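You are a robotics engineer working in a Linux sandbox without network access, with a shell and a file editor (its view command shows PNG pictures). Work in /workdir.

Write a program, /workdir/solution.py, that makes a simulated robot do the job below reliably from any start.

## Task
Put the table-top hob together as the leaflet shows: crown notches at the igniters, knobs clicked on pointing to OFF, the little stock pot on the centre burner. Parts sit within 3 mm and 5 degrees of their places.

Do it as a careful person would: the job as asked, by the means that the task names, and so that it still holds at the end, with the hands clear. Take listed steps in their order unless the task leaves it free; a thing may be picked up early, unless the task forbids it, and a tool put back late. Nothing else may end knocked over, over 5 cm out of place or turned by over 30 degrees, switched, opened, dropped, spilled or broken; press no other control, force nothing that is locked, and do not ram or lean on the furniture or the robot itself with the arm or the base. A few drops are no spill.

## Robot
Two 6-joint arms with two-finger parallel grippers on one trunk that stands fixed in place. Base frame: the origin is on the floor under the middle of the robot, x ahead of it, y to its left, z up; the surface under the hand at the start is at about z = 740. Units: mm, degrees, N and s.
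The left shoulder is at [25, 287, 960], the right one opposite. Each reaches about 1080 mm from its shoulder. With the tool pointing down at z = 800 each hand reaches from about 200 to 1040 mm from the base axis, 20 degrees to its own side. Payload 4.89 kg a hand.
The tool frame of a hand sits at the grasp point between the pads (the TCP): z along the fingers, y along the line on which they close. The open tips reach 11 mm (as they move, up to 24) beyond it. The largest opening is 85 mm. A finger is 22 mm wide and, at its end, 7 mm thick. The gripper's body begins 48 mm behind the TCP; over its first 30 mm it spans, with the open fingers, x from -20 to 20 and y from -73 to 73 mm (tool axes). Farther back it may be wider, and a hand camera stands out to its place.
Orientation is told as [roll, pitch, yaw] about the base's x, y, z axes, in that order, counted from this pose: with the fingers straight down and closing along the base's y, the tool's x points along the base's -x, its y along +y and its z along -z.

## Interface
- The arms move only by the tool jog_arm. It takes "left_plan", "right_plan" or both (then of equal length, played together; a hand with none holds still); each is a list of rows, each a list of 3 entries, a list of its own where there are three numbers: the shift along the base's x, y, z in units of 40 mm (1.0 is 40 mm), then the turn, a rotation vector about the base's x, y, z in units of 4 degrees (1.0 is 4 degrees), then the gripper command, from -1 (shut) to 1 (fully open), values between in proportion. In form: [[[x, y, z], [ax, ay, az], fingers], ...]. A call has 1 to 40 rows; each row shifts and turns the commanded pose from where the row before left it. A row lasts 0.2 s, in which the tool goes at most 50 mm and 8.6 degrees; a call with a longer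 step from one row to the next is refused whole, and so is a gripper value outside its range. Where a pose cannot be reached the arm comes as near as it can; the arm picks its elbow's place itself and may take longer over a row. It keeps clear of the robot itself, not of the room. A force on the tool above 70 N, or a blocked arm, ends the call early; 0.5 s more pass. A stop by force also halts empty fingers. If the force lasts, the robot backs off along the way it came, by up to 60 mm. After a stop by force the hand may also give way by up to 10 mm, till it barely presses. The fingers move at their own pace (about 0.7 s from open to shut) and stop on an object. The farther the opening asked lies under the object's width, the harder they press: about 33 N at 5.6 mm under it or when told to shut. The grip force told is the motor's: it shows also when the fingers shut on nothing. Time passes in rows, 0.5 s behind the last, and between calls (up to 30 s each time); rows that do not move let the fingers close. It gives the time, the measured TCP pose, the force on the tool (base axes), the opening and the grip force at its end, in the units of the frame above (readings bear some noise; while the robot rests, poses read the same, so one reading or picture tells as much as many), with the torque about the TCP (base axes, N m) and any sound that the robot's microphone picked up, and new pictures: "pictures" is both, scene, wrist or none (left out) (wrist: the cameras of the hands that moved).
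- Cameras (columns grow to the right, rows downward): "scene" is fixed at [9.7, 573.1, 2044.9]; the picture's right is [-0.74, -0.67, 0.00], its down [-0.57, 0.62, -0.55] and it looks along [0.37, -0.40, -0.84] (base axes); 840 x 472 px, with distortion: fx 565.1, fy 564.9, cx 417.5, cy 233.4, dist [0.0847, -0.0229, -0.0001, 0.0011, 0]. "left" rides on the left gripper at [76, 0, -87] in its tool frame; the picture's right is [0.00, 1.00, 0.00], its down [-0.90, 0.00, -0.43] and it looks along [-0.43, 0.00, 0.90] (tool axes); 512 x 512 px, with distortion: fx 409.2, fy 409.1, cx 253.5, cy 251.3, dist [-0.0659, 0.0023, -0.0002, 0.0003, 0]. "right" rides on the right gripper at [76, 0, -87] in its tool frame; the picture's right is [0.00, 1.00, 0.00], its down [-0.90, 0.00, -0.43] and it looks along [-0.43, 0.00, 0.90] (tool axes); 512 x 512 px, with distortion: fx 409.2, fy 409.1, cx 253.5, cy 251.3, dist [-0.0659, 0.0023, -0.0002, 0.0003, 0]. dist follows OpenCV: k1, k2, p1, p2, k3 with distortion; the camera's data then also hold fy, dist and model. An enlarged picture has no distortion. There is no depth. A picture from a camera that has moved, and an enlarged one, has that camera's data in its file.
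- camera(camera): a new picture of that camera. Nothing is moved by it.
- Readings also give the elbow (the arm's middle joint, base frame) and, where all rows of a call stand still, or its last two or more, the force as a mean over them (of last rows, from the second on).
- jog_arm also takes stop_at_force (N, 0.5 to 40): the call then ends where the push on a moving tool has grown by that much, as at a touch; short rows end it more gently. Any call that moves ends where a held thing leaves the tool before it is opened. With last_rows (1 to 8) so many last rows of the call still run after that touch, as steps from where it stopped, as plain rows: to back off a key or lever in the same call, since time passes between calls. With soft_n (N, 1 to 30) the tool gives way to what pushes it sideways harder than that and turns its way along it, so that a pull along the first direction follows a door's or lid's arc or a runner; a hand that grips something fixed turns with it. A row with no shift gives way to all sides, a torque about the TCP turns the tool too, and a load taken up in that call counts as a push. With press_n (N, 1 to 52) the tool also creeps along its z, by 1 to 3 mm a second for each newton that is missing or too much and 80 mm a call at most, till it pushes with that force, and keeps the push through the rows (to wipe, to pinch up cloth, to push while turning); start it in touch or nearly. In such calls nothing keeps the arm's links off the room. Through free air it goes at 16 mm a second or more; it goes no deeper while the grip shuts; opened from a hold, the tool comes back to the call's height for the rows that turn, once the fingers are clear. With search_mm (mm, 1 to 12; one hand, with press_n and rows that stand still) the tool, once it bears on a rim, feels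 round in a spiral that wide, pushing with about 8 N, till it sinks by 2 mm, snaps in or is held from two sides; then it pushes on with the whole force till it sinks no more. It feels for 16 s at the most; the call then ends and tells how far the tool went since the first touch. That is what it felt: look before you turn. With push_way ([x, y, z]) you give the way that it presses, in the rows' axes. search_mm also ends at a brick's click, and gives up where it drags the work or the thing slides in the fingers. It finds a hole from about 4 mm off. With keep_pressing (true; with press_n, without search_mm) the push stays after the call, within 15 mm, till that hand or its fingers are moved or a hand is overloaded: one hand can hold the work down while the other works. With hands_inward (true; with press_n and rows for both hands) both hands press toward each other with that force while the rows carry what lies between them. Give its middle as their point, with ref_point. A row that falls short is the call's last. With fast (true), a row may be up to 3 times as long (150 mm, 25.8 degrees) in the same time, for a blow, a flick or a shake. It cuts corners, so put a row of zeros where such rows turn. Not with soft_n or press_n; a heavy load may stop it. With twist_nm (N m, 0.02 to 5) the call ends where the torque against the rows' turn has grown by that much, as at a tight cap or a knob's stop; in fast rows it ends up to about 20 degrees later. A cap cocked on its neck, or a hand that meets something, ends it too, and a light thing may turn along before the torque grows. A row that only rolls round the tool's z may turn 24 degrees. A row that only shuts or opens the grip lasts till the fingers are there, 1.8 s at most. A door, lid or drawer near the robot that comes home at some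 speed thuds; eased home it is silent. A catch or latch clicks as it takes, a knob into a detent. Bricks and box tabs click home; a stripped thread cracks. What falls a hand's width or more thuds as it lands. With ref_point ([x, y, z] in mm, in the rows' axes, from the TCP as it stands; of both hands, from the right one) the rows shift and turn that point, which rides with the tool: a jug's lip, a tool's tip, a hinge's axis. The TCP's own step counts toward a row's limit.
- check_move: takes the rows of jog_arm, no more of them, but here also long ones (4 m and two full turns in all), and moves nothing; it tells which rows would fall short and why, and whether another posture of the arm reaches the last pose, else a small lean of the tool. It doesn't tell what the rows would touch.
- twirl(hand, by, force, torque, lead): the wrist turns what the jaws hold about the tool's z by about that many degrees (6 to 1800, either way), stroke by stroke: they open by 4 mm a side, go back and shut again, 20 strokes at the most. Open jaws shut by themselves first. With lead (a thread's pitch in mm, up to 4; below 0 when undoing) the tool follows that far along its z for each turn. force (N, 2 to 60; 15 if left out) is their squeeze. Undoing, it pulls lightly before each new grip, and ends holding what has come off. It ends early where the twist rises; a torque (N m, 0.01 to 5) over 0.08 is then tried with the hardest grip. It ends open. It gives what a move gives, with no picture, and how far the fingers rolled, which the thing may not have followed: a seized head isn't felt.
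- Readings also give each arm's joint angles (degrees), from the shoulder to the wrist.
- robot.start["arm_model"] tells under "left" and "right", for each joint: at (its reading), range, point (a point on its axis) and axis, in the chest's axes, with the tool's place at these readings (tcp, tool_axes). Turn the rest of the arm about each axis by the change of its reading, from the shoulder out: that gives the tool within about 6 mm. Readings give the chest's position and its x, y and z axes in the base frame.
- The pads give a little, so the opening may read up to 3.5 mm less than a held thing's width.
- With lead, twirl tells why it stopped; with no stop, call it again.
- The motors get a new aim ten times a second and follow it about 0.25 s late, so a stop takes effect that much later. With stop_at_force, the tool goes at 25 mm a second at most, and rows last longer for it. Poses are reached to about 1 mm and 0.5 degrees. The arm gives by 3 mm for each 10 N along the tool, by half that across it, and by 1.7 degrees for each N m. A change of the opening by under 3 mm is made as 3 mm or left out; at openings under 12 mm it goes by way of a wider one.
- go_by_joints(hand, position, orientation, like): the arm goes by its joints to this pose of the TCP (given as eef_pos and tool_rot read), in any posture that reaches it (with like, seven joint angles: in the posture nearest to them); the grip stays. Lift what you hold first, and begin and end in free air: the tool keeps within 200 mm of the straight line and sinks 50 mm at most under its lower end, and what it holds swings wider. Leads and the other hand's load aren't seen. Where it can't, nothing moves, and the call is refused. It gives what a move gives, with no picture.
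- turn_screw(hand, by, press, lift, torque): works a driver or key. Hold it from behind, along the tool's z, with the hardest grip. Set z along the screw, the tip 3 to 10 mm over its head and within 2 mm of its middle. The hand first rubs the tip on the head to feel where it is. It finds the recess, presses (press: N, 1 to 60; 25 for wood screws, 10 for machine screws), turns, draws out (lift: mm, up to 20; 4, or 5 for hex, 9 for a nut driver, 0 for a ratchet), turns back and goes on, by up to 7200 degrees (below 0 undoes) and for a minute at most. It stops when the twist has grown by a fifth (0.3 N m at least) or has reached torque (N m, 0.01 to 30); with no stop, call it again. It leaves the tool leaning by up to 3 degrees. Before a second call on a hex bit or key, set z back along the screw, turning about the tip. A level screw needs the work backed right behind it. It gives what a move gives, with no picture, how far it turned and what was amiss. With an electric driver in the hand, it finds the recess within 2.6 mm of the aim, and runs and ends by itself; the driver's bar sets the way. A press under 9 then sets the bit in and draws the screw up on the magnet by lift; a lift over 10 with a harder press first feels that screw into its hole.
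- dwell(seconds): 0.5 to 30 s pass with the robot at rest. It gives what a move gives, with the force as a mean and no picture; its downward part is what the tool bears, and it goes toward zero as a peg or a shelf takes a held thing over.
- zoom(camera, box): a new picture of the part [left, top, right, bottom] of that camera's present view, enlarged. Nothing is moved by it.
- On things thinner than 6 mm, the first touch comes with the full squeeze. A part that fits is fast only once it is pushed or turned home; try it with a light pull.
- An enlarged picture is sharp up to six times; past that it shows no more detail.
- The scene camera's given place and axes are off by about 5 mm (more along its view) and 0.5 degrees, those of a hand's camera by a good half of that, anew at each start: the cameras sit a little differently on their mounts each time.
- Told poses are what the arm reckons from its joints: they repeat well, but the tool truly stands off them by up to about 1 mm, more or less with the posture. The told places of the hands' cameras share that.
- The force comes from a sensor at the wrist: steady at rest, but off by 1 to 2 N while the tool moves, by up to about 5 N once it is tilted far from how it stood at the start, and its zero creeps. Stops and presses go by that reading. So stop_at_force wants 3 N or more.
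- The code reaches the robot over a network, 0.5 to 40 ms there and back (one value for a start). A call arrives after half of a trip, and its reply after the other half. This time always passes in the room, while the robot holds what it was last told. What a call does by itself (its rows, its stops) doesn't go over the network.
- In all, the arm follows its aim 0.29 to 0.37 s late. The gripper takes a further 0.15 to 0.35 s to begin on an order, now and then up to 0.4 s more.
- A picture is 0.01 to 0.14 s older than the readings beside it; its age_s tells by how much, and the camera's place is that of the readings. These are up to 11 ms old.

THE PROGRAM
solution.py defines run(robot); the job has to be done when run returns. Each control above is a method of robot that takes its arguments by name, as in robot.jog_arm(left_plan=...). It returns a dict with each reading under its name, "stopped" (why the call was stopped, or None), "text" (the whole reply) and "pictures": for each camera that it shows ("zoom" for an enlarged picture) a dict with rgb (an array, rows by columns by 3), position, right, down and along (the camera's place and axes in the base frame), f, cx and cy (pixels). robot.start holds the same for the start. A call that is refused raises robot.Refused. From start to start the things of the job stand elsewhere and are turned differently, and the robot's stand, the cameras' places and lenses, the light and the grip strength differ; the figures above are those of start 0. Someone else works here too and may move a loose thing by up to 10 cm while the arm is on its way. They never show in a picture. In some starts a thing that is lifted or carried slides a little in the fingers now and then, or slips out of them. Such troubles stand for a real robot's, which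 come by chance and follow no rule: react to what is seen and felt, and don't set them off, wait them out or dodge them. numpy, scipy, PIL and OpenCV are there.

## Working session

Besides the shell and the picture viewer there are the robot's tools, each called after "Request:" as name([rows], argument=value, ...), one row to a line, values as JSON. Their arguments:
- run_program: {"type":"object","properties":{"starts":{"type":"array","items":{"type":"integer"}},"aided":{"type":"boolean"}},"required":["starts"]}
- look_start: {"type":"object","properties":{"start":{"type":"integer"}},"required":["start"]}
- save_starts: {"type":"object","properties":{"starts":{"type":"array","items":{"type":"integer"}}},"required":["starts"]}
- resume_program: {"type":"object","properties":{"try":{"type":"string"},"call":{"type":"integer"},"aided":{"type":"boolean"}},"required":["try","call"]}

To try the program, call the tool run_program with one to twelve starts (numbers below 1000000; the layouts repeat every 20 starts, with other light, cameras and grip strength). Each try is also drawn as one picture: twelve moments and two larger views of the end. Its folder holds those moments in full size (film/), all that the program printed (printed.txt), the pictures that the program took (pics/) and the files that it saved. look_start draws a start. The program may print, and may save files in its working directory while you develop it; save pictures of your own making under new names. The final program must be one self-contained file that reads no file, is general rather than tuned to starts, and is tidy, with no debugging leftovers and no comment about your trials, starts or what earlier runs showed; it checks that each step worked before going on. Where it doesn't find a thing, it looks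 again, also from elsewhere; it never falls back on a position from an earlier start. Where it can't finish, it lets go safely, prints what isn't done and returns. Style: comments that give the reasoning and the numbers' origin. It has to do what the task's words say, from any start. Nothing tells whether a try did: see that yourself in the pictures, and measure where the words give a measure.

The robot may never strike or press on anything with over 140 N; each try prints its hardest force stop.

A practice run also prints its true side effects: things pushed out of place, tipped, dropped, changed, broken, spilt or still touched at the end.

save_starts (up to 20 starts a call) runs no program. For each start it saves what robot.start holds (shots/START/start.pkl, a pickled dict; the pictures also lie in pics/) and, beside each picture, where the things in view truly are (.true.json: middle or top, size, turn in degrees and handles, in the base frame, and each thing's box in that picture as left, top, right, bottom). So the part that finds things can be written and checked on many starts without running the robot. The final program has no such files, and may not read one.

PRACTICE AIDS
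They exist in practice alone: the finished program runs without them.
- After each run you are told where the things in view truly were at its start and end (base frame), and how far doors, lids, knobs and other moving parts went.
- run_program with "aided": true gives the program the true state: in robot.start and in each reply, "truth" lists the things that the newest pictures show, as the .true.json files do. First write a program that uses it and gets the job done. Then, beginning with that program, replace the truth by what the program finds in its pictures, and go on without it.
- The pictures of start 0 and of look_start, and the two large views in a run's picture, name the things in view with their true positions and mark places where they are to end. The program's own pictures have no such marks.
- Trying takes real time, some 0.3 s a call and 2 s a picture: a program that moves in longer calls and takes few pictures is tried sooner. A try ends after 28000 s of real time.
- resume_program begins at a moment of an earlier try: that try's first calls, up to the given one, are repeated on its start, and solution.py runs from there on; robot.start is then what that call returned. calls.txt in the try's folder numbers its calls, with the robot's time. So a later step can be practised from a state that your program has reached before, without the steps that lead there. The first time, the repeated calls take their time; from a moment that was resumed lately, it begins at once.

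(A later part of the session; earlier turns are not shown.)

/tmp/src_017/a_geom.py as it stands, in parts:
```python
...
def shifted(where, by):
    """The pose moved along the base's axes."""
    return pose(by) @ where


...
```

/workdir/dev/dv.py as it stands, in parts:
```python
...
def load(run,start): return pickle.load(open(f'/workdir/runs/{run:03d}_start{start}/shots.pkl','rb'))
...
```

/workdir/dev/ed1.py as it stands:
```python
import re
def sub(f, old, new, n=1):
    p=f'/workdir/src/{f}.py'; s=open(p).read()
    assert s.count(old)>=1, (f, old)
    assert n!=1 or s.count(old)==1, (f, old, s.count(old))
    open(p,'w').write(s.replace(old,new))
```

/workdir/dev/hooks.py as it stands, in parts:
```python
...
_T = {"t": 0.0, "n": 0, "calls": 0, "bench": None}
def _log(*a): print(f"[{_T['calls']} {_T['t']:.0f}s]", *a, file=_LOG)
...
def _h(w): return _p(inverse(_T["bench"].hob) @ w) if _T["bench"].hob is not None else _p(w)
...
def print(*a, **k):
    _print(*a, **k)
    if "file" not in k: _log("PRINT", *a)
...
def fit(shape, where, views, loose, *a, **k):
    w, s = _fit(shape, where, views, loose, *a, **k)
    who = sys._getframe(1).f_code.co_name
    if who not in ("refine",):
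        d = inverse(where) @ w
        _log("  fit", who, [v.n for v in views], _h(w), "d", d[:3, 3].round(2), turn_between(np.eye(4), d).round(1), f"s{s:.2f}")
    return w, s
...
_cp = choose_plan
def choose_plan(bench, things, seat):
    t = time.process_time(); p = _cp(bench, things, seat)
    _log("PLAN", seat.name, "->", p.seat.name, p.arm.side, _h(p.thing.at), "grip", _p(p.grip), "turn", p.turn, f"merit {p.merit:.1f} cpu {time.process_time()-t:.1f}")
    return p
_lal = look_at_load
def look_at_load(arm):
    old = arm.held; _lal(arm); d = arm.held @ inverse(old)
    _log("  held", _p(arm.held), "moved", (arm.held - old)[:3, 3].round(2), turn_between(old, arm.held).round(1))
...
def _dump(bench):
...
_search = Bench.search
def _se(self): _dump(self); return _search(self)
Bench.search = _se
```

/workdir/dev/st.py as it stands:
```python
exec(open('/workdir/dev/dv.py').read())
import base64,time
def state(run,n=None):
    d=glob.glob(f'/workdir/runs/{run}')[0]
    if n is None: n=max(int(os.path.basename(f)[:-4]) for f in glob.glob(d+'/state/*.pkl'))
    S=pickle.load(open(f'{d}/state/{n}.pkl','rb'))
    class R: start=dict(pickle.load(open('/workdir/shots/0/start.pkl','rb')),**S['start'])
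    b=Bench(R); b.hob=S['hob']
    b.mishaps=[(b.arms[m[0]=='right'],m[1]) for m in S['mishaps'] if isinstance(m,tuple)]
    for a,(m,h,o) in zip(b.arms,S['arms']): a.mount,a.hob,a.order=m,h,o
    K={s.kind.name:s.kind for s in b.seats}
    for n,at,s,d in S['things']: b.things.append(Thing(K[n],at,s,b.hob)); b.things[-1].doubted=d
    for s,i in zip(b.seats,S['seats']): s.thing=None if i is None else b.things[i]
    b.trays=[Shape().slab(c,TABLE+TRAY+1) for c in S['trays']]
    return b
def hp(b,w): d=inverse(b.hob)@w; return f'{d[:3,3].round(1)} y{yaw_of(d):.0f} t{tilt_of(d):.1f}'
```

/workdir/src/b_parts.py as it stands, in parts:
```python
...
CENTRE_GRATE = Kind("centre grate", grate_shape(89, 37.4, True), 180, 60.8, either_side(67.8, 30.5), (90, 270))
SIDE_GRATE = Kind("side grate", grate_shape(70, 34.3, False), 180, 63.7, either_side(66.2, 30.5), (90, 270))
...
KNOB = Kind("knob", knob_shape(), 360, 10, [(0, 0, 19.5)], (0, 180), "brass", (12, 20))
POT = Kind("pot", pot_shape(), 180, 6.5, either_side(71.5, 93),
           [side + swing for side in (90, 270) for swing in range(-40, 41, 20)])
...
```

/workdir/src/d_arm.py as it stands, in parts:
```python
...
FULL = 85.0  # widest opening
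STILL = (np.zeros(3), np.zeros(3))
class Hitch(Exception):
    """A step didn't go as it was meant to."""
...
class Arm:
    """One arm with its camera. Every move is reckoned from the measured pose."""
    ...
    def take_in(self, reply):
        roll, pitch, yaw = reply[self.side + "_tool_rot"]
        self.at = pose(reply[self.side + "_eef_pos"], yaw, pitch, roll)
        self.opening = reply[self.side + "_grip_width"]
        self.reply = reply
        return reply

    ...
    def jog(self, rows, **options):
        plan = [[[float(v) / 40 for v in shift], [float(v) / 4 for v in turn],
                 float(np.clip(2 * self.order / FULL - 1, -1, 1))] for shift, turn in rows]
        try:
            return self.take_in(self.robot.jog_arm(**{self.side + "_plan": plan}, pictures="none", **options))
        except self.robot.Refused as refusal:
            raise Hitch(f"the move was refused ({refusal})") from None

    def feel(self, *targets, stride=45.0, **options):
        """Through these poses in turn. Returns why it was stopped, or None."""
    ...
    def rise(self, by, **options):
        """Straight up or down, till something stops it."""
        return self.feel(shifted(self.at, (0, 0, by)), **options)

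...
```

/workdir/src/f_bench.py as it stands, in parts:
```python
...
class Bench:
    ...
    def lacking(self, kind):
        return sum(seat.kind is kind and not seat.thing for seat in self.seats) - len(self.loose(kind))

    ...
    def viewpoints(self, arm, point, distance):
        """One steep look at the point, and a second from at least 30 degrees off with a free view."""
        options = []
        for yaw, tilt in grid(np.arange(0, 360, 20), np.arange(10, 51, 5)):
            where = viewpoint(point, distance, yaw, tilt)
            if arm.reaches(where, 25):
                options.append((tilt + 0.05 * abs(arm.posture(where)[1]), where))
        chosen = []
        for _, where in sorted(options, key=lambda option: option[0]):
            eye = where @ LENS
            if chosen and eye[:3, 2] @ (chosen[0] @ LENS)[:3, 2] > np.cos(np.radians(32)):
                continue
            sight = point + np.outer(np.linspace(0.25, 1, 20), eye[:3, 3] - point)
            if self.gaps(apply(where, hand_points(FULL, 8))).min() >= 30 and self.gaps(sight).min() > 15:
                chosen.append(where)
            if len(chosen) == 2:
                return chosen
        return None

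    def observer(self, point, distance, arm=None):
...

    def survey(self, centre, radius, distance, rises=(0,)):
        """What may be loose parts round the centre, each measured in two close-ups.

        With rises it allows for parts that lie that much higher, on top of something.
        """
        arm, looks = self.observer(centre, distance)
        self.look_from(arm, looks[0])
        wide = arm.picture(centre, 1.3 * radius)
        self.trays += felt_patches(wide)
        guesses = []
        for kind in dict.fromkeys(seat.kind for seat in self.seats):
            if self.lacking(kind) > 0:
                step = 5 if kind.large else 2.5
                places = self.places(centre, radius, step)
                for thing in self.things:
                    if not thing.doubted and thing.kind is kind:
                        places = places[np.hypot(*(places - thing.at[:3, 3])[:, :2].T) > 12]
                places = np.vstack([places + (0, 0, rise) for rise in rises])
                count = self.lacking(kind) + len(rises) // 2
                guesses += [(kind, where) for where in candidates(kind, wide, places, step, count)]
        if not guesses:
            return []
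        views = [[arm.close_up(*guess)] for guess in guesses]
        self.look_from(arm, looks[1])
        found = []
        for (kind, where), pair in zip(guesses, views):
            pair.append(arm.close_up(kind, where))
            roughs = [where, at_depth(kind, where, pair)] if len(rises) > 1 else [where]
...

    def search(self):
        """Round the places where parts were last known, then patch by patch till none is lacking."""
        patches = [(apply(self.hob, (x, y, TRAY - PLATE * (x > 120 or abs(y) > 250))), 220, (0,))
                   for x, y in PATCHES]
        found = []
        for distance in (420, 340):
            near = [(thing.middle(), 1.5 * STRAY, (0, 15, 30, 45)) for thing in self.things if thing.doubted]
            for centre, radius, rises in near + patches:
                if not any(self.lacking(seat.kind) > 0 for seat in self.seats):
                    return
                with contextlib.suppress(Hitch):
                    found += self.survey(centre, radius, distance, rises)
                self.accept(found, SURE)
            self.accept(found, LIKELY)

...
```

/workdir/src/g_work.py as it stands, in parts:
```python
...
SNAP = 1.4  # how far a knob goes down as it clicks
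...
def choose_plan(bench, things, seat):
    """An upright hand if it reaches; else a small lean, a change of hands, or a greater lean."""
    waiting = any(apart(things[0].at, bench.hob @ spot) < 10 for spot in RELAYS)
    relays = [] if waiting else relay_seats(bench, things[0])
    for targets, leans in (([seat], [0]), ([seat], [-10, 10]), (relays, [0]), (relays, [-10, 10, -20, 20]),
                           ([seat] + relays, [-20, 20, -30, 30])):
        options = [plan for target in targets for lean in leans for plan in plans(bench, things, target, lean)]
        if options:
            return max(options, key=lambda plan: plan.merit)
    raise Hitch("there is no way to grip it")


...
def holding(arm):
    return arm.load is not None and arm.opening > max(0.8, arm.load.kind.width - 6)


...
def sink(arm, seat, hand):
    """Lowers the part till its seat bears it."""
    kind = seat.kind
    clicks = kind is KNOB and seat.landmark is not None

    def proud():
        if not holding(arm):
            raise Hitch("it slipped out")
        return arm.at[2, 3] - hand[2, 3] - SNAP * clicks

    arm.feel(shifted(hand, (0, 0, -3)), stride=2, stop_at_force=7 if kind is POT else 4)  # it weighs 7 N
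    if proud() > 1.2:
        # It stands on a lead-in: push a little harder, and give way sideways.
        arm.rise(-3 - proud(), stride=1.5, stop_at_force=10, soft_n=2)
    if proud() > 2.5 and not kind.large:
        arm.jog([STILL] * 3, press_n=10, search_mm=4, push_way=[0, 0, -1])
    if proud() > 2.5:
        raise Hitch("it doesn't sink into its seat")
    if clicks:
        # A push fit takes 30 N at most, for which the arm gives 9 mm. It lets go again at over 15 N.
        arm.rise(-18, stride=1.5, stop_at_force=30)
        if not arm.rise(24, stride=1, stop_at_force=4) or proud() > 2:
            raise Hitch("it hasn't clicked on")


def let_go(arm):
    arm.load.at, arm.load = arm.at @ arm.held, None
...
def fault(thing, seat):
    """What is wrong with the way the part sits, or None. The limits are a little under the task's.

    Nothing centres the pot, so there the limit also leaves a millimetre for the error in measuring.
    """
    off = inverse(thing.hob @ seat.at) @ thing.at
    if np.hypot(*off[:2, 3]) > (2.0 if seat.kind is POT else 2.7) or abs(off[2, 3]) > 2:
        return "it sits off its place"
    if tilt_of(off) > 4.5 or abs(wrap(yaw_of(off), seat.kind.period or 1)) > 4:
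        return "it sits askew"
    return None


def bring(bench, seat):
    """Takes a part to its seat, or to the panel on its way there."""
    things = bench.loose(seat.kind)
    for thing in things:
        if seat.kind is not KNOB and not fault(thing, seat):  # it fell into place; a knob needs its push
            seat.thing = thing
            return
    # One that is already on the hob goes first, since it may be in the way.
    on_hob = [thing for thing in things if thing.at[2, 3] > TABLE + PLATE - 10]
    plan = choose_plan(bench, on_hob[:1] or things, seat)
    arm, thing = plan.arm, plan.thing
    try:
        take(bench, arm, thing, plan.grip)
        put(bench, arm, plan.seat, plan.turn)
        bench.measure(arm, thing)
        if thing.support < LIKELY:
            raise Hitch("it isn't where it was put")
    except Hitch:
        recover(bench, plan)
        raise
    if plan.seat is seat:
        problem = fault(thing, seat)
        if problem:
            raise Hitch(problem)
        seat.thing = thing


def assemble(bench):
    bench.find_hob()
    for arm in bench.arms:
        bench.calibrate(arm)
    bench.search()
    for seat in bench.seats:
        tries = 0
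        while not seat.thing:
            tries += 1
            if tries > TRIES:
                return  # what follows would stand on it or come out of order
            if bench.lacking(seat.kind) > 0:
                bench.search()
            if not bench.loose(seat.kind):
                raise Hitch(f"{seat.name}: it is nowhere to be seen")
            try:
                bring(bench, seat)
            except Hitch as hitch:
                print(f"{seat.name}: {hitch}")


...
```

```bash
cd /workdir; python3 - <<'E'
exec(open('/workdir/dev/ed1.py').read())
sub('g_work','''    clicks = kind is KNOB and seat.landmark is not None

    def proud():
        if not holding(arm):
            raise Hitch("it slipped out")
        return arm.at[2, 3] - hand[2, 3] - SNAP * clicks

    arm.feel(shifted(hand, (0, 0, -3)), stride=2, stop_at_force=7 if kind is POT else 4)  # it weighs 7 N
    if proud() > 1.2:
        # It stands on a lead-in: push a little harder, and give way sideways.
        arm.rise(-3 - proud(), stride=1.5, stop_at_force=10, soft_n=2)
    if proud() > 2.5 and not kind.large:
        arm.jog([STILL] * 3, press_n=10, search_mm=4, push_way=[0, 0, -1])
    if proud() > 2.5:
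        raise Hitch("it doesn't sink into its seat")
''','''    clicks = kind is KNOB and seat.landmark is not None
    goal = (hand @ arm.held)[2, 3] + SNAP * clicks

    def proud():
        if not holding(arm):
            raise Hitch("it slipped out")
        return (arm.at @ arm.held)[2, 3] - goal

    arm.feel(shifted(hand, (0, 0, -3)), stride=2, stop_at_force=7 if kind is POT else 4)  # it weighs 7 N
    if proud() > 1.2:
        # It stands on a lead-in: push a little harder, and give way sideways.
        arm.rise(-3 - proud(), stride=1.5, stop_at_force=10, soft_n=2)
    if proud() > 2.5:
        look_at_load(arm)  # it may be home after all, having slid down in the fingers
    if proud() > 2.5 and not kind.large:
        arm.jog([STILL] * 3, press_n=10, search_mm=4, push_way=[0, 0, -1])
    for aside in ((2, 0), (-2, 0), (0, 2), (0, -2)) if kind in (CENTRE_GRATE, SIDE_GRATE) else ():
        if proud() > 2.5:  # a foot is on a rail; the pocket has 1.5 mm of play
            arm.feel(shifted(hand, (*aside, 12)), stride=3)
            arm.feel(shifted(hand, (*aside, -3)), stride=2, stop_at_force=4)
    if proud() > 2.5:
        raise Hitch("it doesn't sink into its seat")
''')
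sub('g_work','''    """An upright hand if it reaches; else a small lean, a change of hands, or a greater lean."""''',
'''    """An upright hand if it reaches; else a small lean, a change of hands, a greater lean, or None."""''')
sub('g_work','''    raise Hitch("there is no way to grip it")
''','''    return None
''')
sub('g_work','''    plan = choose_plan(bench, on_hob[:1] or things, seat)
    arm, thing''','''    for group in [[thing] for thing in on_hob] + [[thing for thing in things if thing not in on_hob]]:
        plan = group and choose_plan(bench, group, seat)
        if plan:
            break
    else:
        for thing in things:
            thing.doubted = True  # it may have been measured badly
        raise Hitch("there is no way to grip it")
    arm, thing''')
sub('g_work','''seat.kind.period or 1)) > 4:''','''seat.kind.period or 1)) > 3.5:''')
sub('g_work','''    bench.search()
    for seat''','''    bench.search([seat.kind for seat in bench.seats])
    for seat''')
sub('g_work','''            if bench.lacking(seat.kind) > 0:
                bench.search()
''','''            bench.search([seat.kind])
''')
sub('f_bench','''    def survey(self, centre, radius, distance, rises=(0,)):
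        """What may be loose parts round the centre, each measured in two close-ups.

        With rises it allows for parts that lie that much higher, on top of something.
        """''','''    def survey(self, centre, radius, distance, rises, spare):
        """What may be loose parts round the centre, each measured in two close-ups.

        With rises it allows for parts that lie that much higher, on top of something. Of each kind it
        follows up spare guesses more than are lacking.
        """''')
sub('f_bench','''                    if not thing.doubted and thing.kind is kind:
                        places = places[np.hypot(*(places - thing.at[:3, 3])[:, :2].T) > 12]
''','''                    if not thing.doubted and (thing.kind is kind or not (rises[-1] or thing.kind.large)):
                        keep_off = 12 if kind.large else thing.kind.shape.radius
                        places = places[np.hypot(*(places - thing.at[:3, 3])[:, :2].T) > keep_off]
''')
sub('f_bench','''                count = self.lacking(kind) + len(rises) // 2
''','''                count = self.lacking(kind) + len(rises) // 2 + spare
''')
sub('f_bench','''    def search(self):
        """Round the places where parts were last known, then patch by patch till none is lacking."""''','''    def search(self, kinds):
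        """Round the places where parts were last known, then patch by patch, till these kinds are all found."""''')
sub('f_bench','''        for distance in (420, 340):''','''        for distance, spare in ((420, 0), (340, 2)):''')
sub('f_bench','''                if not any(self.lacking(seat.kind) > 0 for seat in self.seats):''','''                if not any(self.lacking(kind) > 0 for kind in kinds):''')
sub('f_bench','''self.survey(centre, radius, distance, rises)''','''self.survey(centre, radius, distance, rises, spare)''')
s=open('/workdir/dev/hooks.py').read()
s=s.replace('''def _se(self): _dump(self); return _search(self)''','''def _se(self, kinds):
    if any(self.lacking(k) > 0 for k in kinds): _dump(self)
    return _search(self, kinds)''')
s=s.replace('''    t = time.process_time(); p = _cp(bench, things, seat)
''','''    t = time.process_time(); p = _cp(bench, things, seat)
    if p is None: _log("NOPLAN", seat.name, [_h(x.at) for x in things], f"cpu {time.process_time()-t:.1f}"); return p
''')
s=s.replace('if who not in ("refine",):','if who not in ("refine", "locate", "<listcomp>"):')
open('/workdir/dev/hooks.py','w').write(s)
E
cat > dev/drops.py <<'E'

# ======== development: lets go of the load at random moments of a carry
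import random
_R = random.Random()
_jog2 = Arm.jog
_RATE = 0.0045
def _dj(self, rows, **o):
    who = [f.name for f in traceback.extract_stack()]
    if self.load is not None and self.order == 0 and "put" in who and "sink" not in who and "let_go" not in who and holding(self):
        k = next((i for i in range(len(rows)) if _R.random() < _RATE), None)
        if k is not None:
            wide = self.opening + 9
            plan = [[[float(v) / 40 for v in s], [float(v) / 4 for v in t], -1.0 if i < k - 1 else float(2 * wide / FULL - 1)]
                    for i, (s, t) in enumerate((list(rows) + [STILL] * 3)[:k + 2])][:40]
            r = self.take_in(self.robot.jog_arm(**{self.side + "_plan": plan}, pictures="none")); _T["calls"] += 1
            _log("INJECTED", self.load.kind.name, _h(self.at @ self.held))
            r = _jog2(self, [STILL] * 2)
            r["stopped"] = "injected: the held thing left the tool"
            return r
    return _jog2(self, rows, **o)
Arm.jog = _dj
E
cat dev/resume.py dev/mk.sh; time OMP_NUM_THREADS=1 python3 dev/reloc.py /tmp/r1.pkl 021
```

```text
# ======== resume harness
import base64
class _Proxy:
    def __init__(self, robot, start): self._r, self.start = robot, start
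    def __getattr__(self, k): return getattr(self._r, k)
def _restore(robot):
    S = pickle.loads(base64.b64decode(_STATE))
    start = dict(robot.start if "left_eef_pos" in robot.start else robot.dwell(seconds=0.5)); start.update(S["start"])
    for p in start["pictures"].values(): p["rgb"] = np.zeros((512, 512, 3))
    b = Bench(_Proxy(robot, start)); b.hob = S["hob"]; b.mishaps = [(b.arms[m[0] == "right"], m[1]) for m in S["mishaps"] if isinstance(m, tuple)]
    for a, (m, h, o) in zip(b.arms, S["arms"]): a.mount, a.hob, a.order = m, h, o
    K = {s.kind.name: s.kind for s in b.seats}
    for n, at, s, d in S["things"]:
        b.things.append(Thing(K[n], at, s, b.hob)); b.things[-1].doubted = d
    for s, i in zip(b.seats, S["seats"]): s.thing = None if i is None else b.things[i]
    b.trays = [Shape().slab(c, TABLE + TRAY + 1) for c in S["trays"]]
    b.busy = {a.side: a for a in b.arms}.get(S["busy"])
    return b
def _go(b):
    b.find_hob = lambda: None; b.calibrate = lambda arm: None
    assemble(b); b.park(b.busy or b.arms[0])
def run(robot):
    try: _go(_restore(robot))
    except Exception:
        _log(traceback.format_exc()); raise
cd /workdir && cat src/*.py dev/hooks.py $@ > solution.py && python -c "import ast;ast.parse(open('solution.py').read())" && date
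big crown      n 12 true min 0.58 med 0.72 tilted 0 err rms [0.66 0.88 0.71] | false n0 top []
inner crown    n 13 true min 0.46 med 0.54 tilted 0 err rms [0.95 1.11 0.61] | false n0 top []
medium crown   n 12 true min 0.58 med 0.78 tilted 0 err rms [0.59 0.88 0.56] | false n7 top [0.23 0.22 0.22 0.22]
small crown    n 12 true min 0.66 med 0.82 tilted 0 err rms [0.59 0.8  0.65] | false n13 top [0.26 0.24 0.19 0.18]
ring cover     n 12 true min 0.58 med 0.68 tilted 0 err rms [0.75 1.13 0.61] | false n0 top []
inner cover    n 15 true min 0.45 med 0.67 tilted 0 err rms [0.84 1.53 0.61] | false n8 top [0.22 0.17 0.13 0.12]
medium cover   n 13 true min 0.44 med 0.55 tilted 0 err rms [0.73 0.73 0.85] | false n36 top [0.19 0.19 0.19 0.17]
small cover    n 12 true min 0.54 med 0.73 tilted 0 err rms [0.84 0.75 1.03] | false n41 top [0.29 0.28 0.23 0.22]
centre grate   n 12 true min 0.72 med 0.78 tilted 0 err rms [0.75 0.9  0.6 ] | false n36 top [0.36 0.36 0.35 0.35]
side grate     n 24 true min 0.69 med 0.77 tilted 1 err rms [0.82 1.28 1.12] | false n36 top [0.44 0.43 0.42 0.42]
bezel          n 36 true min 0.46 med 0.60 tilted 2 err rms [0.67 0.86 0.67] | false n140 top [0.35 0.33 0.32 0.28]
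pot            n 12 true min 0.60 med 0.69 tilted 0 err rms [0.65 0.93 0.64] | false n36 top [0.25 0.25 0.24 0.23]
real	4m1.992s
user	7m50.446s
sys	0m3.125s
```

```bash
cd /workdir; python3 - <<'E'
import pickle,numpy as np
for f in ('/tmp/r0.pkl','/tmp/r1.pkl'):
  for r in pickle.load(open(f,'rb')):
    if np.linalg.norm(r[5])<6 and r[4]>.5: print(r[:3],round(r[3],2),round(r[4],1),r[5].round(1))
E
sh dev/mk.sh dev/drops.py
```

```text
('021_start12', 'side grate', ('78', '90')) 0.79 2.4 [-0.5  0.4 -0.6]
('021_start12', 'bezel', ('123', '134')) 0.52 13.7 [-0.2 -1.7 -0.2]
('021_start4', 'small cover', ('126', '138')) 0.58 5.0 [-0.4  0.3  2.4]
('021_start15', 'bezel', ('150', '160')) 0.46 1.0 [0.9 0.5 0.9]
('021_start12', 'side grate', ('78', '90')) 0.79 2.4 [-0.5  0.4 -0.6]
('021_start12', 'bezel', ('123', '134')) 0.52 13.7 [-0.2 -1.7 -0.2]
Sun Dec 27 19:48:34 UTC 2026
```

Request:
run_program(starts=[44,53,42,48,54,40,41,43,46,51])

```text
start 44: the program ran to its end; ended at 1201 s after 636 calls; force stops 0; side effects: none; picture: runs/022_start44/film.png
truly, at the start (base frame, mm): table-top hob middle [605.0, 170.0, 781.0], turned -90.0 degrees; small burner crown middle [719.0, -348.0, 749.0], turned 109.0 degrees; small burner cover middle [748.0, -176.0, 755.0], turned 11.0 degrees; medium burner crown middle [660.0, -163.0, 758.0], turned 140.0 degrees; medium burner cover middle [745.0, -257.0, 755.0], turned -90.0 degrees; big burner crown middle [480.0, 546.0, 758.0], turned -164.0 degrees; ring burner cover middle [663.0, 540.0, 755.0], turned -90.0 degrees; inner burner crown middle [757.0, 585.0, 758.0], turned -90.0 degrees; inner burner cover middle [562.0, 680.0, 746.0], turned -24.0 degrees; side grate middle [875.0, 367.0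, 771.0], turned -90.0 degrees; ringed centre grate middle [875.0, -5.0, 771.0], turned -90.0 degrees; side grate middle [875.0, 192.0, 771.0], turned -90.0 degrees; knob bezel middle [573.0, -141.0, 753.0], turned -90.0 degrees; knob bezel middle [654.0, -261.0, 753.0], turned 76.0 degrees; knob bezel middle [631.0, -341.0, 744.0], turned 157.0 degrees; little stock pot middle [915.0, -240.0, 803.0], turned -89.0 degrees
truly, at the end (base frame, mm): table-top hob middle [605.0, 170.0, 781.0], turned -90.0 degrees; small burner cover middle [638.0, 337.0, 826.0], turned 11.0 degrees; medium burner crown middle [638.0, 3.0, 816.0], turned -90.0 degrees; medium burner cover middle [638.0, 3.0, 826.0], turned -105.0 degrees; big burner crown middle [639.0, 169.0, 816.0], turned -89.0 degrees; ring burner cover middle [639.0, 169.0, 826.0], turned -121.0 degrees; inner burner crown middle [638.0, 170.0, 821.0], turned -89.0 degrees; inner burner cover middle [638.0, 170.0, 831.0], turned -54.0 degrees; side grate middle [637.0, 338.0, 825.0], turned -90.0 degrees; ringed centre grate middle [639.0, 170.0, 825.0], turned -90.0 degrees; side grate middle [638.0, 3.0, 825.0], turned -90.0 degrees; knob bezel middle [493.0, 170.0, 807.0], turned -75.0 degrees; knob bezel middle [494.0, 337.0, 807.0], turned 157.0 degrees; little stock pot middle [638.0, 170.0, 911.0], turned -90.0 degrees; brass control knob middle [493.0, 337.0, 827.0], turned -90.0 degrees; brass control knob middle [493.0, 170.0, 827.0], turned -90.0 degrees
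inner crown: injected: the held thing left the tool
medium crown: injected: the held thing left the tool
medium cover: the fingers met something
middle grate: injected: the held thing left the tool
The hob is put together.
t 1201 cpu 75

start 53: the program ran to its end; ended at 1842 s after 962 calls; force stops 0; side effects: none; picture: runs/022_start53/film.png
truly, at the start (base frame, mm): table-top hob middle [505.0, -30.0, 781.0], turned -90.0 degrees; small burner crown middle [628.0, -582.0, 749.0], turned -14.0 degrees; small burner cover middle [484.0, -580.0, 746.0], turned -45.0 degrees; medium burner crown middle [560.0, -363.0, 758.0], turned 140.0 degrees; medium burner cover middle [645.0, -457.0, 755.0], turned -90.0 degrees; big burner crown middle [412.0, 370.0, 758.0], turned -119.0 degrees; ring burner cover middle [563.0, 340.0, 755.0], turned -90.0 degrees; inner burner crown middle [657.0, 385.0, 758.0], turned -90.0 degrees; inner burner cover middle [777.0, 336.0, 746.0], turned 172.0 degrees; side grate middle [775.0, 167.0, 771.0], turned -90.0 degrees; ringed centre grate middle [775.0, -205.0, 771.0], turned -90.0 degrees; side grate middle [775.0, -8.0, 771.0], turned -90.0 degrees; knob bezel middle [473.0, -341.0, 753.0], turned -90.0 degrees; knob bezel middle [473.0, -410.0, 753.0], turned -90.0 degrees; knob bezel middle [396.0, -579.0, 744.0], turned -54.0 degrees; little stock pot middle [791.0, -466.0, 803.0], turned -88.0 degrees
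truly, at the end (base frame, mm): table-top hob middle [505.0, -30.0, 781.0], turned -90.0 degrees; small burner crown middle [538.0, 137.0, 816.0], turned -90.0 degrees; small burner cover middle [538.0, 137.0, 826.0], turned -15.0 degrees; medium burner crown middle [539.0, -196.0, 816.0], turned -89.0 degrees; medium burner cover middle [538.0, -196.0, 826.0], turned -95.0 degrees; big burner crown middle [538.0, -30.0, 816.0], turned -90.0 degrees; ring burner cover middle [538.0, -30.0, 826.0], turned -96.0 degrees; inner burner crown middle [538.0, -30.0, 821.0], turned -105.0 degrees; inner burner cover middle [538.0, -30.0, 831.0], turned 143.0 degrees; side grate middle [690.0, 156.0, 805.0], turned -90.0 degrees; ringed centre grate middle [775.0, -205.0, 771.0], turned -90.0 degrees; side grate middle [775.0, -8.0, 771.0], turned -90.0 degrees; knob bezel middle [396.0, -579.0, 744.0], turned -54.0 degrees; little stock pot middle [791.0, -466.0, 803.0], turned -88.0 degrees; brass control knob middle [400.0, -344.0, 764.0], turned -40.0 degrees; brass control knob middle [371.0, -425.0, 764.0], turned 81.0 degrees
medium crown: stopped in row 11 (right hand): the held thing left the tool; the commanded pose is now the measured one
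medium crown: stopped in row 36 (left hand): the held thing left the tool; the commanded pose is now the measured one
medium crown: injected: the held thing left the tool
ring cover: stopped in row 26 (right hand): the held thing left the tool; the commanded pose is now the measured one
inner cover: injected: the held thing left the tool
inner cover: injected: the held thing left the tool
medium cover: injected: the held thing left the tool
left grate: injected: the held thing left the tool
left grate: it isn't where it was
left grate: it isn't where it was
left grate: it isn't where it was
left grate: it isn't where it was
left grate: it isn't where it was
left grate: it isn't where it was
left grate: it isn't where it was
Not done: left grate, middle grate, right grate, left bezel, middle bezel, right bezel, left knob, middle knob, right knob, pot
t 1842 cpu 141

start 42: the program ran to its end; ended at 1211 s after 661 calls; force stops 0; side effects: none; picture: runs/022_start42/film.png
truly, at the start (base frame, mm): table-top hob middle [605.0, 20.0, 781.0], turned -90.0 degrees; small burner crown middle [645.0, -413.0, 758.0], turned -103.0 degrees; small burner cover middle [745.0, -313.0, 755.0], turned -90.0 degrees; medium burner crown middle [660.0, -313.0, 758.0], turned 140.0 degrees; medium burner cover middle [745.0, -407.0, 755.0], turned -90.0 degrees; big burner crown middle [502.0, 364.0, 758.0], turned 37.0 degrees; ring burner cover middle [663.0, 390.0, 755.0], turned -90.0 degrees; inner burner crown middle [757.0, 435.0, 758.0], turned -90.0 degrees; inner burner cover middle [757.0, 350.0, 755.0], turned -90.0 degrees; side grate middle [875.0, 217.0, 771.0], turned -90.0 degrees; ringed centre grate middle [875.0, -155.0, 771.0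], turned -90.0 degrees; side grate middle [875.0, 42.0, 771.0], turned -90.0 degrees; knob bezel middle [710.0, -531.0, 744.0], turned -89.0 degrees; knob bezel middle [646.0, -515.0, 744.0], turned 177.0 degrees; knob bezel middle [569.0, -543.0, 744.0], turned 27.0 degrees; little stock pot middle [905.0, -397.0, 803.0], turned -100.0 degrees
truly, at the end (base frame, mm): table-top hob middle [605.0, 20.0, 781.0], turned -90.0 degrees; small burner crown middle [638.0, 187.0, 816.0], turned -90.0 degrees; small burner cover middle [637.0, 187.0, 826.0], turned -90.0 degrees; medium burner crown middle [639.0, -147.0, 816.0], turned -90.0 degrees; medium burner cover middle [638.0, -148.0, 826.0], turned -75.0 degrees; big burner crown middle [639.0, 20.0, 816.0], turned -90.0 degrees; ring burner cover middle [639.0, 20.0, 826.0], turned -90.0 degrees; inner burner crown middle [638.0, 20.0, 821.0], turned -105.0 degrees; inner burner cover middle [638.0, 20.0, 837.0], turned 90.0 degrees; side grate middle [637.0, -148.0, 825.0], turned -90.0 degrees; ringed centre grate middle [638.0, 19.0, 825.0], turned -90.0 degrees; side grate middle [637.0, 188.0, 825.0], turned -90.0 degrees; knob bezel middle [494.0, 187.0, 807.0], turned -74.0 degrees; knob bezel middle [494.0, 20.0, 807.0], turned -168.0 degrees; knob bezel middle [493.0, -147.0, 807.0], turned 43.0 degrees; little stock pot middle [905.0, -397.0, 803.0], turned -100.0 degrees
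small crown: the grip isn't of the right width
inner cover: injected: the held thing left the tool
small cover: injected: the held thing left the tool
left grate: injected: the held thing left the tool
middle grate: injected: the held thing left the tool
right knob: there is no way to grip it
right knob: there is no way to grip it
right knob: there is no way to grip it
right knob: there is no way to grip it
right knob: there is no way to grip it
right knob: there is no way to grip it
right knob: there is no way to grip it
right knob: there is no way to grip it
Not done: right knob, pot
t 1211 cpu 116

start 48: the program ran to its end; ended at 1848 s after 965 calls; force stops 0; side effects: none; picture: runs/022_start48/film.png
truly, at the start (base frame, mm): table-top hob middle [555.0, -30.0, 781.0], turned -90.0 degrees; small burner crown middle [610.0, -457.0, 758.0], turned -20.0 degrees; small burner cover middle [695.0, -363.0, 755.0], turned -90.0 degrees; medium burner crown middle [610.0, -363.0, 758.0], turned 140.0 degrees; medium burner cover middle [695.0, -457.0, 755.0], turned -90.0 degrees; big burner crown middle [441.0, 315.0, 758.0], turned -130.0 degrees; ring burner cover middle [613.0, 340.0, 755.0], turned -90.0 degrees; inner burner crown middle [707.0, 385.0, 758.0], turned -90.0 degrees; inner burner cover middle [707.0, 300.0, 755.0], turned -90.0 degrees; side grate middle [863.0, 251.0, 767.0], turned 170.0 degrees; ringed centre grate middle [825.0, -205.0, 771.0], turned -90.0 degrees; side grate middle [825.0, -8.0, 771.0], turned -90.0 degrees; knob bezel middle [455.0, -481.0, 753.0], turned -6.0 degrees; knob bezel middle [649.0, -569.0, 744.0], turned 180.0 degrees; knob bezel middle [469.0, -572.0, 744.0], turned -87.0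 degrees; little stock pot middle [853.0, -441.0, 803.0], turned -98.0 degrees
truly, at the end (base frame, mm): table-top hob middle [555.0, -30.0, 781.0], turned -90.0 degrees; big burner crown middle [589.0, -30.0, 816.0], turned -91.0 degrees; ring burner cover middle [588.0, -30.0, 826.0], turned -89.0 degrees; inner burner cover middle [588.0, -30.0, 831.0], turned -90.0 degrees; side grate middle [587.0, -198.0, 825.0], turned 90.0 degrees; ringed centre grate middle [589.0, -30.0, 825.0], turned -90.0 degrees; side grate middle [588.0, 137.0, 825.0], turned -90.0 degrees
inner crown: injected: the held thing left the tool
medium crown: injected: the held thing left the tool
small cover: injected: the held thing left the tool
middle grate: injected: the held thing left the tool
right knob: injected: the held thing left the tool
right knob: there is no way to grip it
right knob: it is nowhere to be seen
Not done: right knob, pot
t 1848 cpu 158

start 54: the program ran to its end; ended at 1092 s after 640 calls; force stops 0; side effects: none; picture: runs/022_start54/film.png
truly, at the start (base frame, mm): table-top hob middle [555.0, 120.0, 781.0], turned -90.0 degrees; small burner crown middle [683.0, -411.0, 749.0], turned -87.0 degrees; small burner cover middle [695.0, -213.0, 755.0], turned -90.0 degrees; medium burner crown middle [610.0, -213.0, 758.0], turned 140.0 degrees; medium burner cover middle [695.0, -307.0, 755.0], turned -90.0 degrees; big burner crown middle [434.0, 473.0, 758.0], turned 163.0 degrees; ring burner cover middle [613.0, 490.0, 755.0], turned -90.0 degrees; inner burner crown middle [707.0, 535.0, 758.0], turned -90.0 degrees; inner burner cover middle [707.0, 450.0, 755.0], turned -90.0 degrees; side grate middle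 [825.0, 317.0, 771.0], turned -90.0 degrees; ringed centre grate middle [840.0, -59.0, 771.0], turned -86.0 degrees; side grate middle [825.0, 142.0, 771.0], turned -90.0 degrees; knob bezel middle [469.0, -433.0, 744.0], turned -44.0 degrees; knob bezel middle [593.0, -437.0, 744.0], turned -77.0 degrees; knob bezel middle [589.0, -348.0, 753.0], turned -149.0 degrees; little stock pot middle [844.0, -295.0, 803.0], turned -93.0 degrees
truly, at the end (base frame, mm): table-top hob middle [555.0, 120.0, 781.0], turned -90.0 degrees; small burner crown middle [588.0, 288.0, 816.0], turned -90.0 degrees; small burner cover middle [589.0, 288.0, 826.0], turned -80.0 degrees; medium burner crown middle [588.0, -47.0, 816.0], turned -90.0 degrees; medium burner cover middle [588.0, -47.0, 826.0], turned -86.0 degrees; big burner crown middle [588.0, 120.0, 816.0], turned -90.0 degrees; ring burner cover middle [588.0, 120.0, 826.0], turned -120.0 degrees; inner burner crown middle [588.0, 120.0, 821.0], turned -120.0 degrees; inner burner cover middle [588.0, 121.0, 831.0], turned -90.0 degrees; side grate middle [825.0, 317.0, 771.0], turned -90.0 degrees; ringed centre grate middle [728.0, 29.0, 812.0], turned -84.0 degrees; side grate middle [588.0, 287.0, 825.0], turned -90.0 degrees; knob bezel middle [469.0, -433.0, 744.0], turned -44.0 degrees; knob bezel middle [593.0, -437.0, 744.0], turned -77.0 degrees; knob bezel middle [589.0, -348.0, 753.0], turned -149.0 degrees; little stock pot middle [844.0, -295.0, 803.0], turned -93.0 degrees
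big crown: injected: the held thing left the tool
medium crown: it isn't where it was
medium cover: injected: the held thing left the tool
small cover: injected: the held thing left the tool
middle grate: injected: the held thing left the tool
middle grate: it is nowhere to be seen
Not done: middle grate, right grate, left bezel, middle bezel, right bezel, left knob, middle knob, right knob, pot
t 1092 cpu 103

start 40: the program ran to its end; ended at 1223 s after 654 calls; force stops 0; side effects: none; picture: runs/022_start40/film.png
truly, at the start (base frame, mm): table-top hob middle [555.0, 20.0, 781.0], turned -90.0 degrees; small burner crown middle [668.0, -424.0, 758.0], turned 157.0 degrees; small burner cover middle [695.0, -313.0, 755.0], turned -90.0 degrees; medium burner crown middle [610.0, -313.0, 758.0], turned 140.0 degrees; medium burner cover middle [507.0, -533.0, 746.0], turned -50.0 degrees; big burner crown middle [479.0, 398.0, 758.0], turned 68.0 degrees; ring burner cover middle [615.0, 394.0, 755.0], turned -92.0 degrees; inner burner crown middle [710.0, 436.0, 758.0], turned -92.0 degrees; inner burner cover middle [865.0, 373.0, 746.0], turned -109.0 degrees; side grate middle [825.0, 217.0, 771.0], turned -90.0 degrees; ringed centre grate middle [825.0, -155.0, 771.0], turned -90.0 degrees; side grate middle [825.0, 42.0, 771.0], turned -90.0 degrees; knob bezel middle [523.0, -291.0, 753.0], turned -90.0 degrees; knob bezel middle [630.0, -535.0, 744.0], turned 173.0 degrees; knob bezel middle [398.0, -289.0, 750.0], turned -7.0 degrees; little stock pot middle [880.0, -408.0, 803.0], turned -93.0 degrees
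truly, at the end (base frame, mm): table-top hob middle [555.0, 20.0, 781.0], turned -90.0 degrees; small burner crown middle [588.0, 187.0, 816.0], turned -90.0 degrees; small burner cover middle [589.0, 187.0, 826.0], turned -90.0 degrees; medium burner crown middle [588.0, -146.0, 816.0], turned -90.0 degrees; medium burner cover middle [588.0, -146.0, 826.0], turned -35.0 degrees; big burner crown middle [587.0, 20.0, 816.0], turned -90.0 degrees; ring burner cover middle [588.0, 21.0, 826.0], turned -121.0 degrees; inner burner crown middle [588.0, 21.0, 821.0], turned -92.0 degrees; side grate middle [589.0, -147.0, 825.0], turned -90.0 degrees; ringed centre grate middle [587.0, 21.0, 825.0], turned -90.0 degrees; side grate middle [587.0, 186.0, 825.0], turned -90.0 degrees; knob bezel middle [443.0, 187.0, 807.0], turned -160.0 degrees; little stock pot middle [589.0, 20.0, 911.0], turned -90.0 degrees; brass control knob middle [443.0, 187.0, 827.0], turned -90.0 degrees
inner crown: injected: the held thing left the tool
left grate: injected: the held thing left the tool
middle grate: injected: the held thing left the tool
left bezel: injected: the held thing left the tool
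middle bezel: injected: the held thing left the tool
right bezel: there is no way to grip it
left knob: injected: the held thing left the tool
The hob is put together.
t 1224 cpu 107

start 41: the program ran to its end; ended at 1117 s after 608 calls; force stops 0; side effects: none; picture: runs/022_start41/film.png
truly, at the start (base frame, mm): table-top hob middle [555.0, 70.0, 781.0], turned -90.0 degrees; small burner crown middle [612.0, -409.0, 758.0], turned -173.0 degrees; small burner cover middle [695.0, -263.0, 755.0], turned -90.0 degrees; medium burner crown middle [610.0, -263.0, 758.0], turned 140.0 degrees; medium burner cover middle [734.0, -488.0, 746.0], turned -15.0 degrees; big burner crown middle [445.0, 447.0, 758.0], turned -176.0 degrees; ring burner cover middle [613.0, 440.0, 755.0], turned -90.0 degrees; inner burner crown middle [707.0, 485.0, 758.0], turned -90.0 degrees; inner burner cover middle [785.0, 589.0, 746.0], turned -94.0 degrees; side grate middle [825.0, 267.0, 771.0], turned -90.0 degrees; ringed centre grate middle [825.0, -105.0, 771.0], turned -90.0 degrees; side grate middle [825.0, 92.0, 771.0], turned -90.0 degrees; knob bezel middle [523.0, -241.0, 753.0], turned -90.0 degrees; knob bezel middle [523.0, -310.0, 753.0], turned -90.0 degrees; knob bezel middle [411.0, -380.0, 753.0], turned 84.0 degrees; little stock pot middle [878.0, -361.0, 803.0], turned -98.0 degrees
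truly, at the end (base frame, mm): table-top hob middle [555.0, 70.0, 781.0], turned -90.0 degrees; small burner crown middle [588.0, 237.0, 816.0], turned -90.0 degrees; small burner cover middle [588.0, 238.0, 826.0], turned -75.0 degrees; medium burner crown middle [588.0, -97.0, 816.0], turned -90.0 degrees; medium burner cover middle [587.0, -97.0, 826.0], turned 15.0 degrees; big burner crown middle [588.0, 70.0, 816.0], turned -90.0 degrees; ring burner cover middle [588.0, 70.0, 826.0], turned -90.0 degrees; inner burner crown middle [588.0, 71.0, 821.0], turned -105.0 degrees; side grate middle [587.0, -96.0, 825.0], turned -90.0 degrees; ringed centre grate middle [588.0, 70.0, 825.0], turned -90.0 degrees; side grate middle [587.0, 237.0, 825.0], turned -91.0 degrees; knob bezel middle [443.0, 71.0, 807.0], turned -77.0 degrees; knob bezel middle [443.0, 237.0, 807.0], turned -90.0 degrees; knob bezel middle [443.0, -97.0, 807.0], turned 84.0 degrees; little stock pot middle [588.0, 70.0, 911.0], turned -91.0 degrees; brass control knob middle [443.0, 70.0, 827.0], turned -89.0 degrees
inner cover: the grip isn't of the right width
right grate: injected: the held thing left the tool
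middle bezel: injected: the held thing left the tool
The hob is put together.
t 1117 cpu 80

start 43: the program ran to its end; ended at 1260 s after 664 calls; force stops 0; side effects: none; picture: runs/022_start43/film.png
truly, at the start (base frame, mm): table-top hob middle [655.0, 120.0, 781.0], turned -90.0 degrees; small burner crown middle [710.0, -307.0, 758.0], turned -20.0 degrees; small burner cover middle [795.0, -213.0, 755.0], turned -90.0 degrees; medium burner crown middle [710.0, -213.0, 758.0], turned 140.0 degrees; medium burner cover middle [786.0, -420.0, 746.0], turned 177.0 degrees; big burner crown middle [528.0, 492.0, 758.0], turned -103.0 degrees; ring burner cover middle [713.0, 490.0, 755.0], turned -90.0 degrees; inner burner crown middle [807.0, 535.0, 758.0], turned -90.0 degrees; inner burner cover middle [908.0, 528.0, 746.0], turned 133.0 degrees; side grate middle [925.0, 317.0, 771.0], turned -90.0 degrees; ringed centre grate middle [925.0, -55.0, 771.0], turned -90.0 degrees; side grate middle [925.0, 142.0, 771.0], turned -90.0 degrees; knob bezel middle [552.0, -342.0, 753.0], turned -84.0 degrees; knob bezel middle [807.0, -282.0, 753.0], turned -107.0 degrees; knob bezel middle [587.0, -438.0, 744.0], turned -94.0 degrees; little stock pot middle [959.0, -308.0, 803.0], turned -76.0 degrees
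truly, at the end (base frame, mm): table-top hob middle [655.0, 120.0, 781.0], turned -90.0 degrees; small burner crown middle [688.0, 287.0, 816.0], turned -90.0 degrees; medium burner crown middle [688.0, -47.0, 816.0], turned -90.0 degrees; medium burner cover middle [689.0, -46.0, 826.0], turned -153.0 degrees; big burner crown middle [688.0, 121.0, 816.0], turned -90.0 degrees; ring burner cover middle [688.0, 121.0, 826.0], turned -90.0 degrees; inner burner crown middle [688.0, 120.0, 821.0], turned -105.0 degrees; inner burner cover middle [688.0, 121.0, 831.0], turned 118.0 degrees; side grate middle [687.0, -47.0, 825.0], turned -90.0 degrees; ringed centre grate middle [688.0, 121.0, 825.0], turned -90.0 degrees; side grate middle [688.0, 288.0, 825.0], turned -90.0 degrees; knob bezel middle [543.0, -47.0, 807.0], turned -71.0 degrees; knob bezel middle [543.0, 120.0, 807.0], turned -91.0 degrees; knob bezel middle [543.0, 287.0, 807.0], turned -48.0 degrees; little stock pot middle [689.0, 120.0, 911.0], turned -90.0 degrees; brass control knob middle [543.0, 287.0, 827.0], turned -90.0 degrees
medium crown: stopped in row 20 (right hand): the held thing left the tool; the commanded pose is now the measured one
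The hob is put together.
t 1260 cpu 79

start 46: the program ran to its end; ended at 1864 s after 967 calls; force stops 0; side effects: none; picture: runs/022_start46/film.png
truly, at the start (base frame, mm): table-top hob middle [705.0, 120.0, 781.0], turned -90.0 degrees; small burner crown middle [760.0, -307.0, 758.0], turned -20.0 degrees; small burner cover middle [845.0, -213.0, 755.0], turned -90.0 degrees; medium burner crown middle [760.0, -213.0, 758.0], turned 140.0 degrees; medium burner cover middle [845.0, -307.0, 755.0], turned -90.0 degrees; big burner crown middle [627.0, 490.0, 758.0], turned 70.0 degrees; ring burner cover middle [763.0, 490.0, 755.0], turned -90.0 degrees; inner burner crown middle [857.0, 535.0, 758.0], turned -90.0 degrees; inner burner cover middle [857.0, 450.0, 755.0], turned -90.0 degrees; side grate middle [975.0, 317.0, 771.0], turned -90.0 degrees; ringed centre grate middle [975.0, -55.0, 771.0], turned -90.0 degrees; side grate middle [975.0, 142.0, 771.0], turned -90.0 degrees; knob bezel middle [657.0, -424.0, 744.0], turned -33.0 degrees; knob bezel middle [672.0, -208.0, 753.0], turned -15.0 degrees; knob bezel middle [673.0, -329.0, 753.0], turned -90.0 degrees; little stock pot middle [1005.0, -293.0, 803.0], turned -90.0 degrees
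truly, at the end (base frame, mm): table-top hob middle [705.0, 120.0, 781.0], turned -90.0 degrees; small burner cover middle [737.0, 287.0, 826.0], turned -60.0 degrees; medium burner crown middle [738.0, -47.0, 816.0], turned -90.0 degrees; big burner crown middle [737.0, 120.0, 816.0], turned -91.0 degrees; ring burner cover middle [737.0, 120.0, 826.0], turned -90.0 degrees; inner burner cover middle [738.0, 120.0, 831.0], turned -105.0 degrees; side grate middle [737.0, 286.0, 825.0], turned -90.0 degrees; ringed centre grate middle [738.0, 121.0, 825.0], turned -90.0 degrees; side grate middle [737.0, -48.0, 825.0], turned -90.0 degrees; little stock pot middle [895.0, -252.0, 812.0], turned -92.0 degrees
small cover: injected: the held thing left the tool
small cover: injected: the held thing left the tool
middle grate: stopped in row 4 (right hand): the held thing left the tool; the commanded pose is now the measured one
middle grate: there is no way to grip it
right grate: there is no way to grip it
right bezel: it isn't where it was
right bezel: it isn't where it was
right bezel: there is no way to grip it
pot: injected: the held thing left the tool
pot: it is nowhere to be seen
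Not done: pot
t 1864 cpu 203

start 51: the program ran to its end; ended at 1202 s after 611 calls; force stops 0; side effects: none; picture: runs/022_start51/film.png
truly, at the start (base frame, mm): table-top hob middle [655.0, 170.0, 781.0], turned -90.0 degrees; small burner crown middle [694.0, -259.0, 758.0], turned 72.0 degrees; small burner cover middle [810.0, -145.0, 755.0], turned 17.0 degrees; medium burner crown middle [710.0, -163.0, 758.0], turned 140.0 degrees; medium burner cover middle [795.0, -257.0, 755.0], turned -90.0 degrees; big burner crown middle [548.0, 529.0, 758.0], turned -133.0 degrees; ring burner cover middle [713.0, 540.0, 755.0], turned -90.0 degrees; inner burner crown middle [807.0, 585.0, 758.0], turned -90.0 degrees; inner burner cover middle [904.0, 549.0, 746.0], turned 135.0 degrees; side grate middle [925.0, 367.0, 771.0], turned -90.0 degrees; ringed centre grate middle [925.0, -5.0, 771.0], turned -90.0 degrees; side grate middle [925.0, 192.0, 771.0], turned -90.0 degrees; knob bezel middle [623.0, -141.0, 753.0], turned -90.0 degrees; knob bezel middle [585.0, -297.0, 753.0], turned 10.0 degrees; knob bezel middle [770.0, -371.0, 744.0], turned 137.0 degrees; little stock pot middle [954.0, -256.0, 803.0], turned -94.0 degrees
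truly, at the end (base frame, mm): table-top hob middle [655.0, 170.0, 781.0], turned -90.0 degrees; small burner crown middle [688.0, 337.0, 816.0], turned -90.0 degrees; small burner cover middle [764.0, 140.0, 809.0], turned -23.0 degrees; medium burner crown middle [688.0, 3.0, 816.0], turned -90.0 degrees; medium burner cover middle [688.0, 3.0, 826.0], turned -90.0 degrees; big burner crown middle [688.0, 170.0, 816.0], turned -90.0 degrees; ring burner cover middle [688.0, 170.0, 826.0], turned -90.0 degrees; inner burner crown middle [689.0, 170.0, 821.0], turned -90.0 degrees; inner burner cover middle [689.0, 170.0, 831.0], turned 132.0 degrees; side grate middle [925.0, 367.0, 771.0], turned -90.0 degrees; ringed centre grate middle [925.0, -5.0, 771.0], turned -90.0 degrees; side grate middle [925.0, 192.0, 771.0], turned -90.0 degrees; knob bezel middle [623.0, -141.0, 753.0], turned -90.0 degrees; knob bezel middle [585.0, -297.0, 753.0], turned 10.0 degrees; knob bezel middle [770.0, -371.0, 744.0], turned 137.0 degrees; little stock pot middle [954.0, -256.0, 803.0], turned -94.0 degrees
medium crown: injected: the held thing left the tool
medium crown: injected: the held thing left the tool
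small crown: it sits askew
inner cover: injected: the held thing left the tool
small cover: injected: the held thing left the tool
small cover: there is no way to grip it
small cover: there is no way to grip it
small cover: there is no way to grip it
small cover: there is no way to grip it
small cover: there is no way to grip it
small cover: there is no way to grip it
small cover: there is no way to grip it
Not done: small cover, left grate, middle grate, right grate, left bezel, middle bezel, right bezel, left knob, middle knob, right knob, pot
t 1202 cpu 237
```

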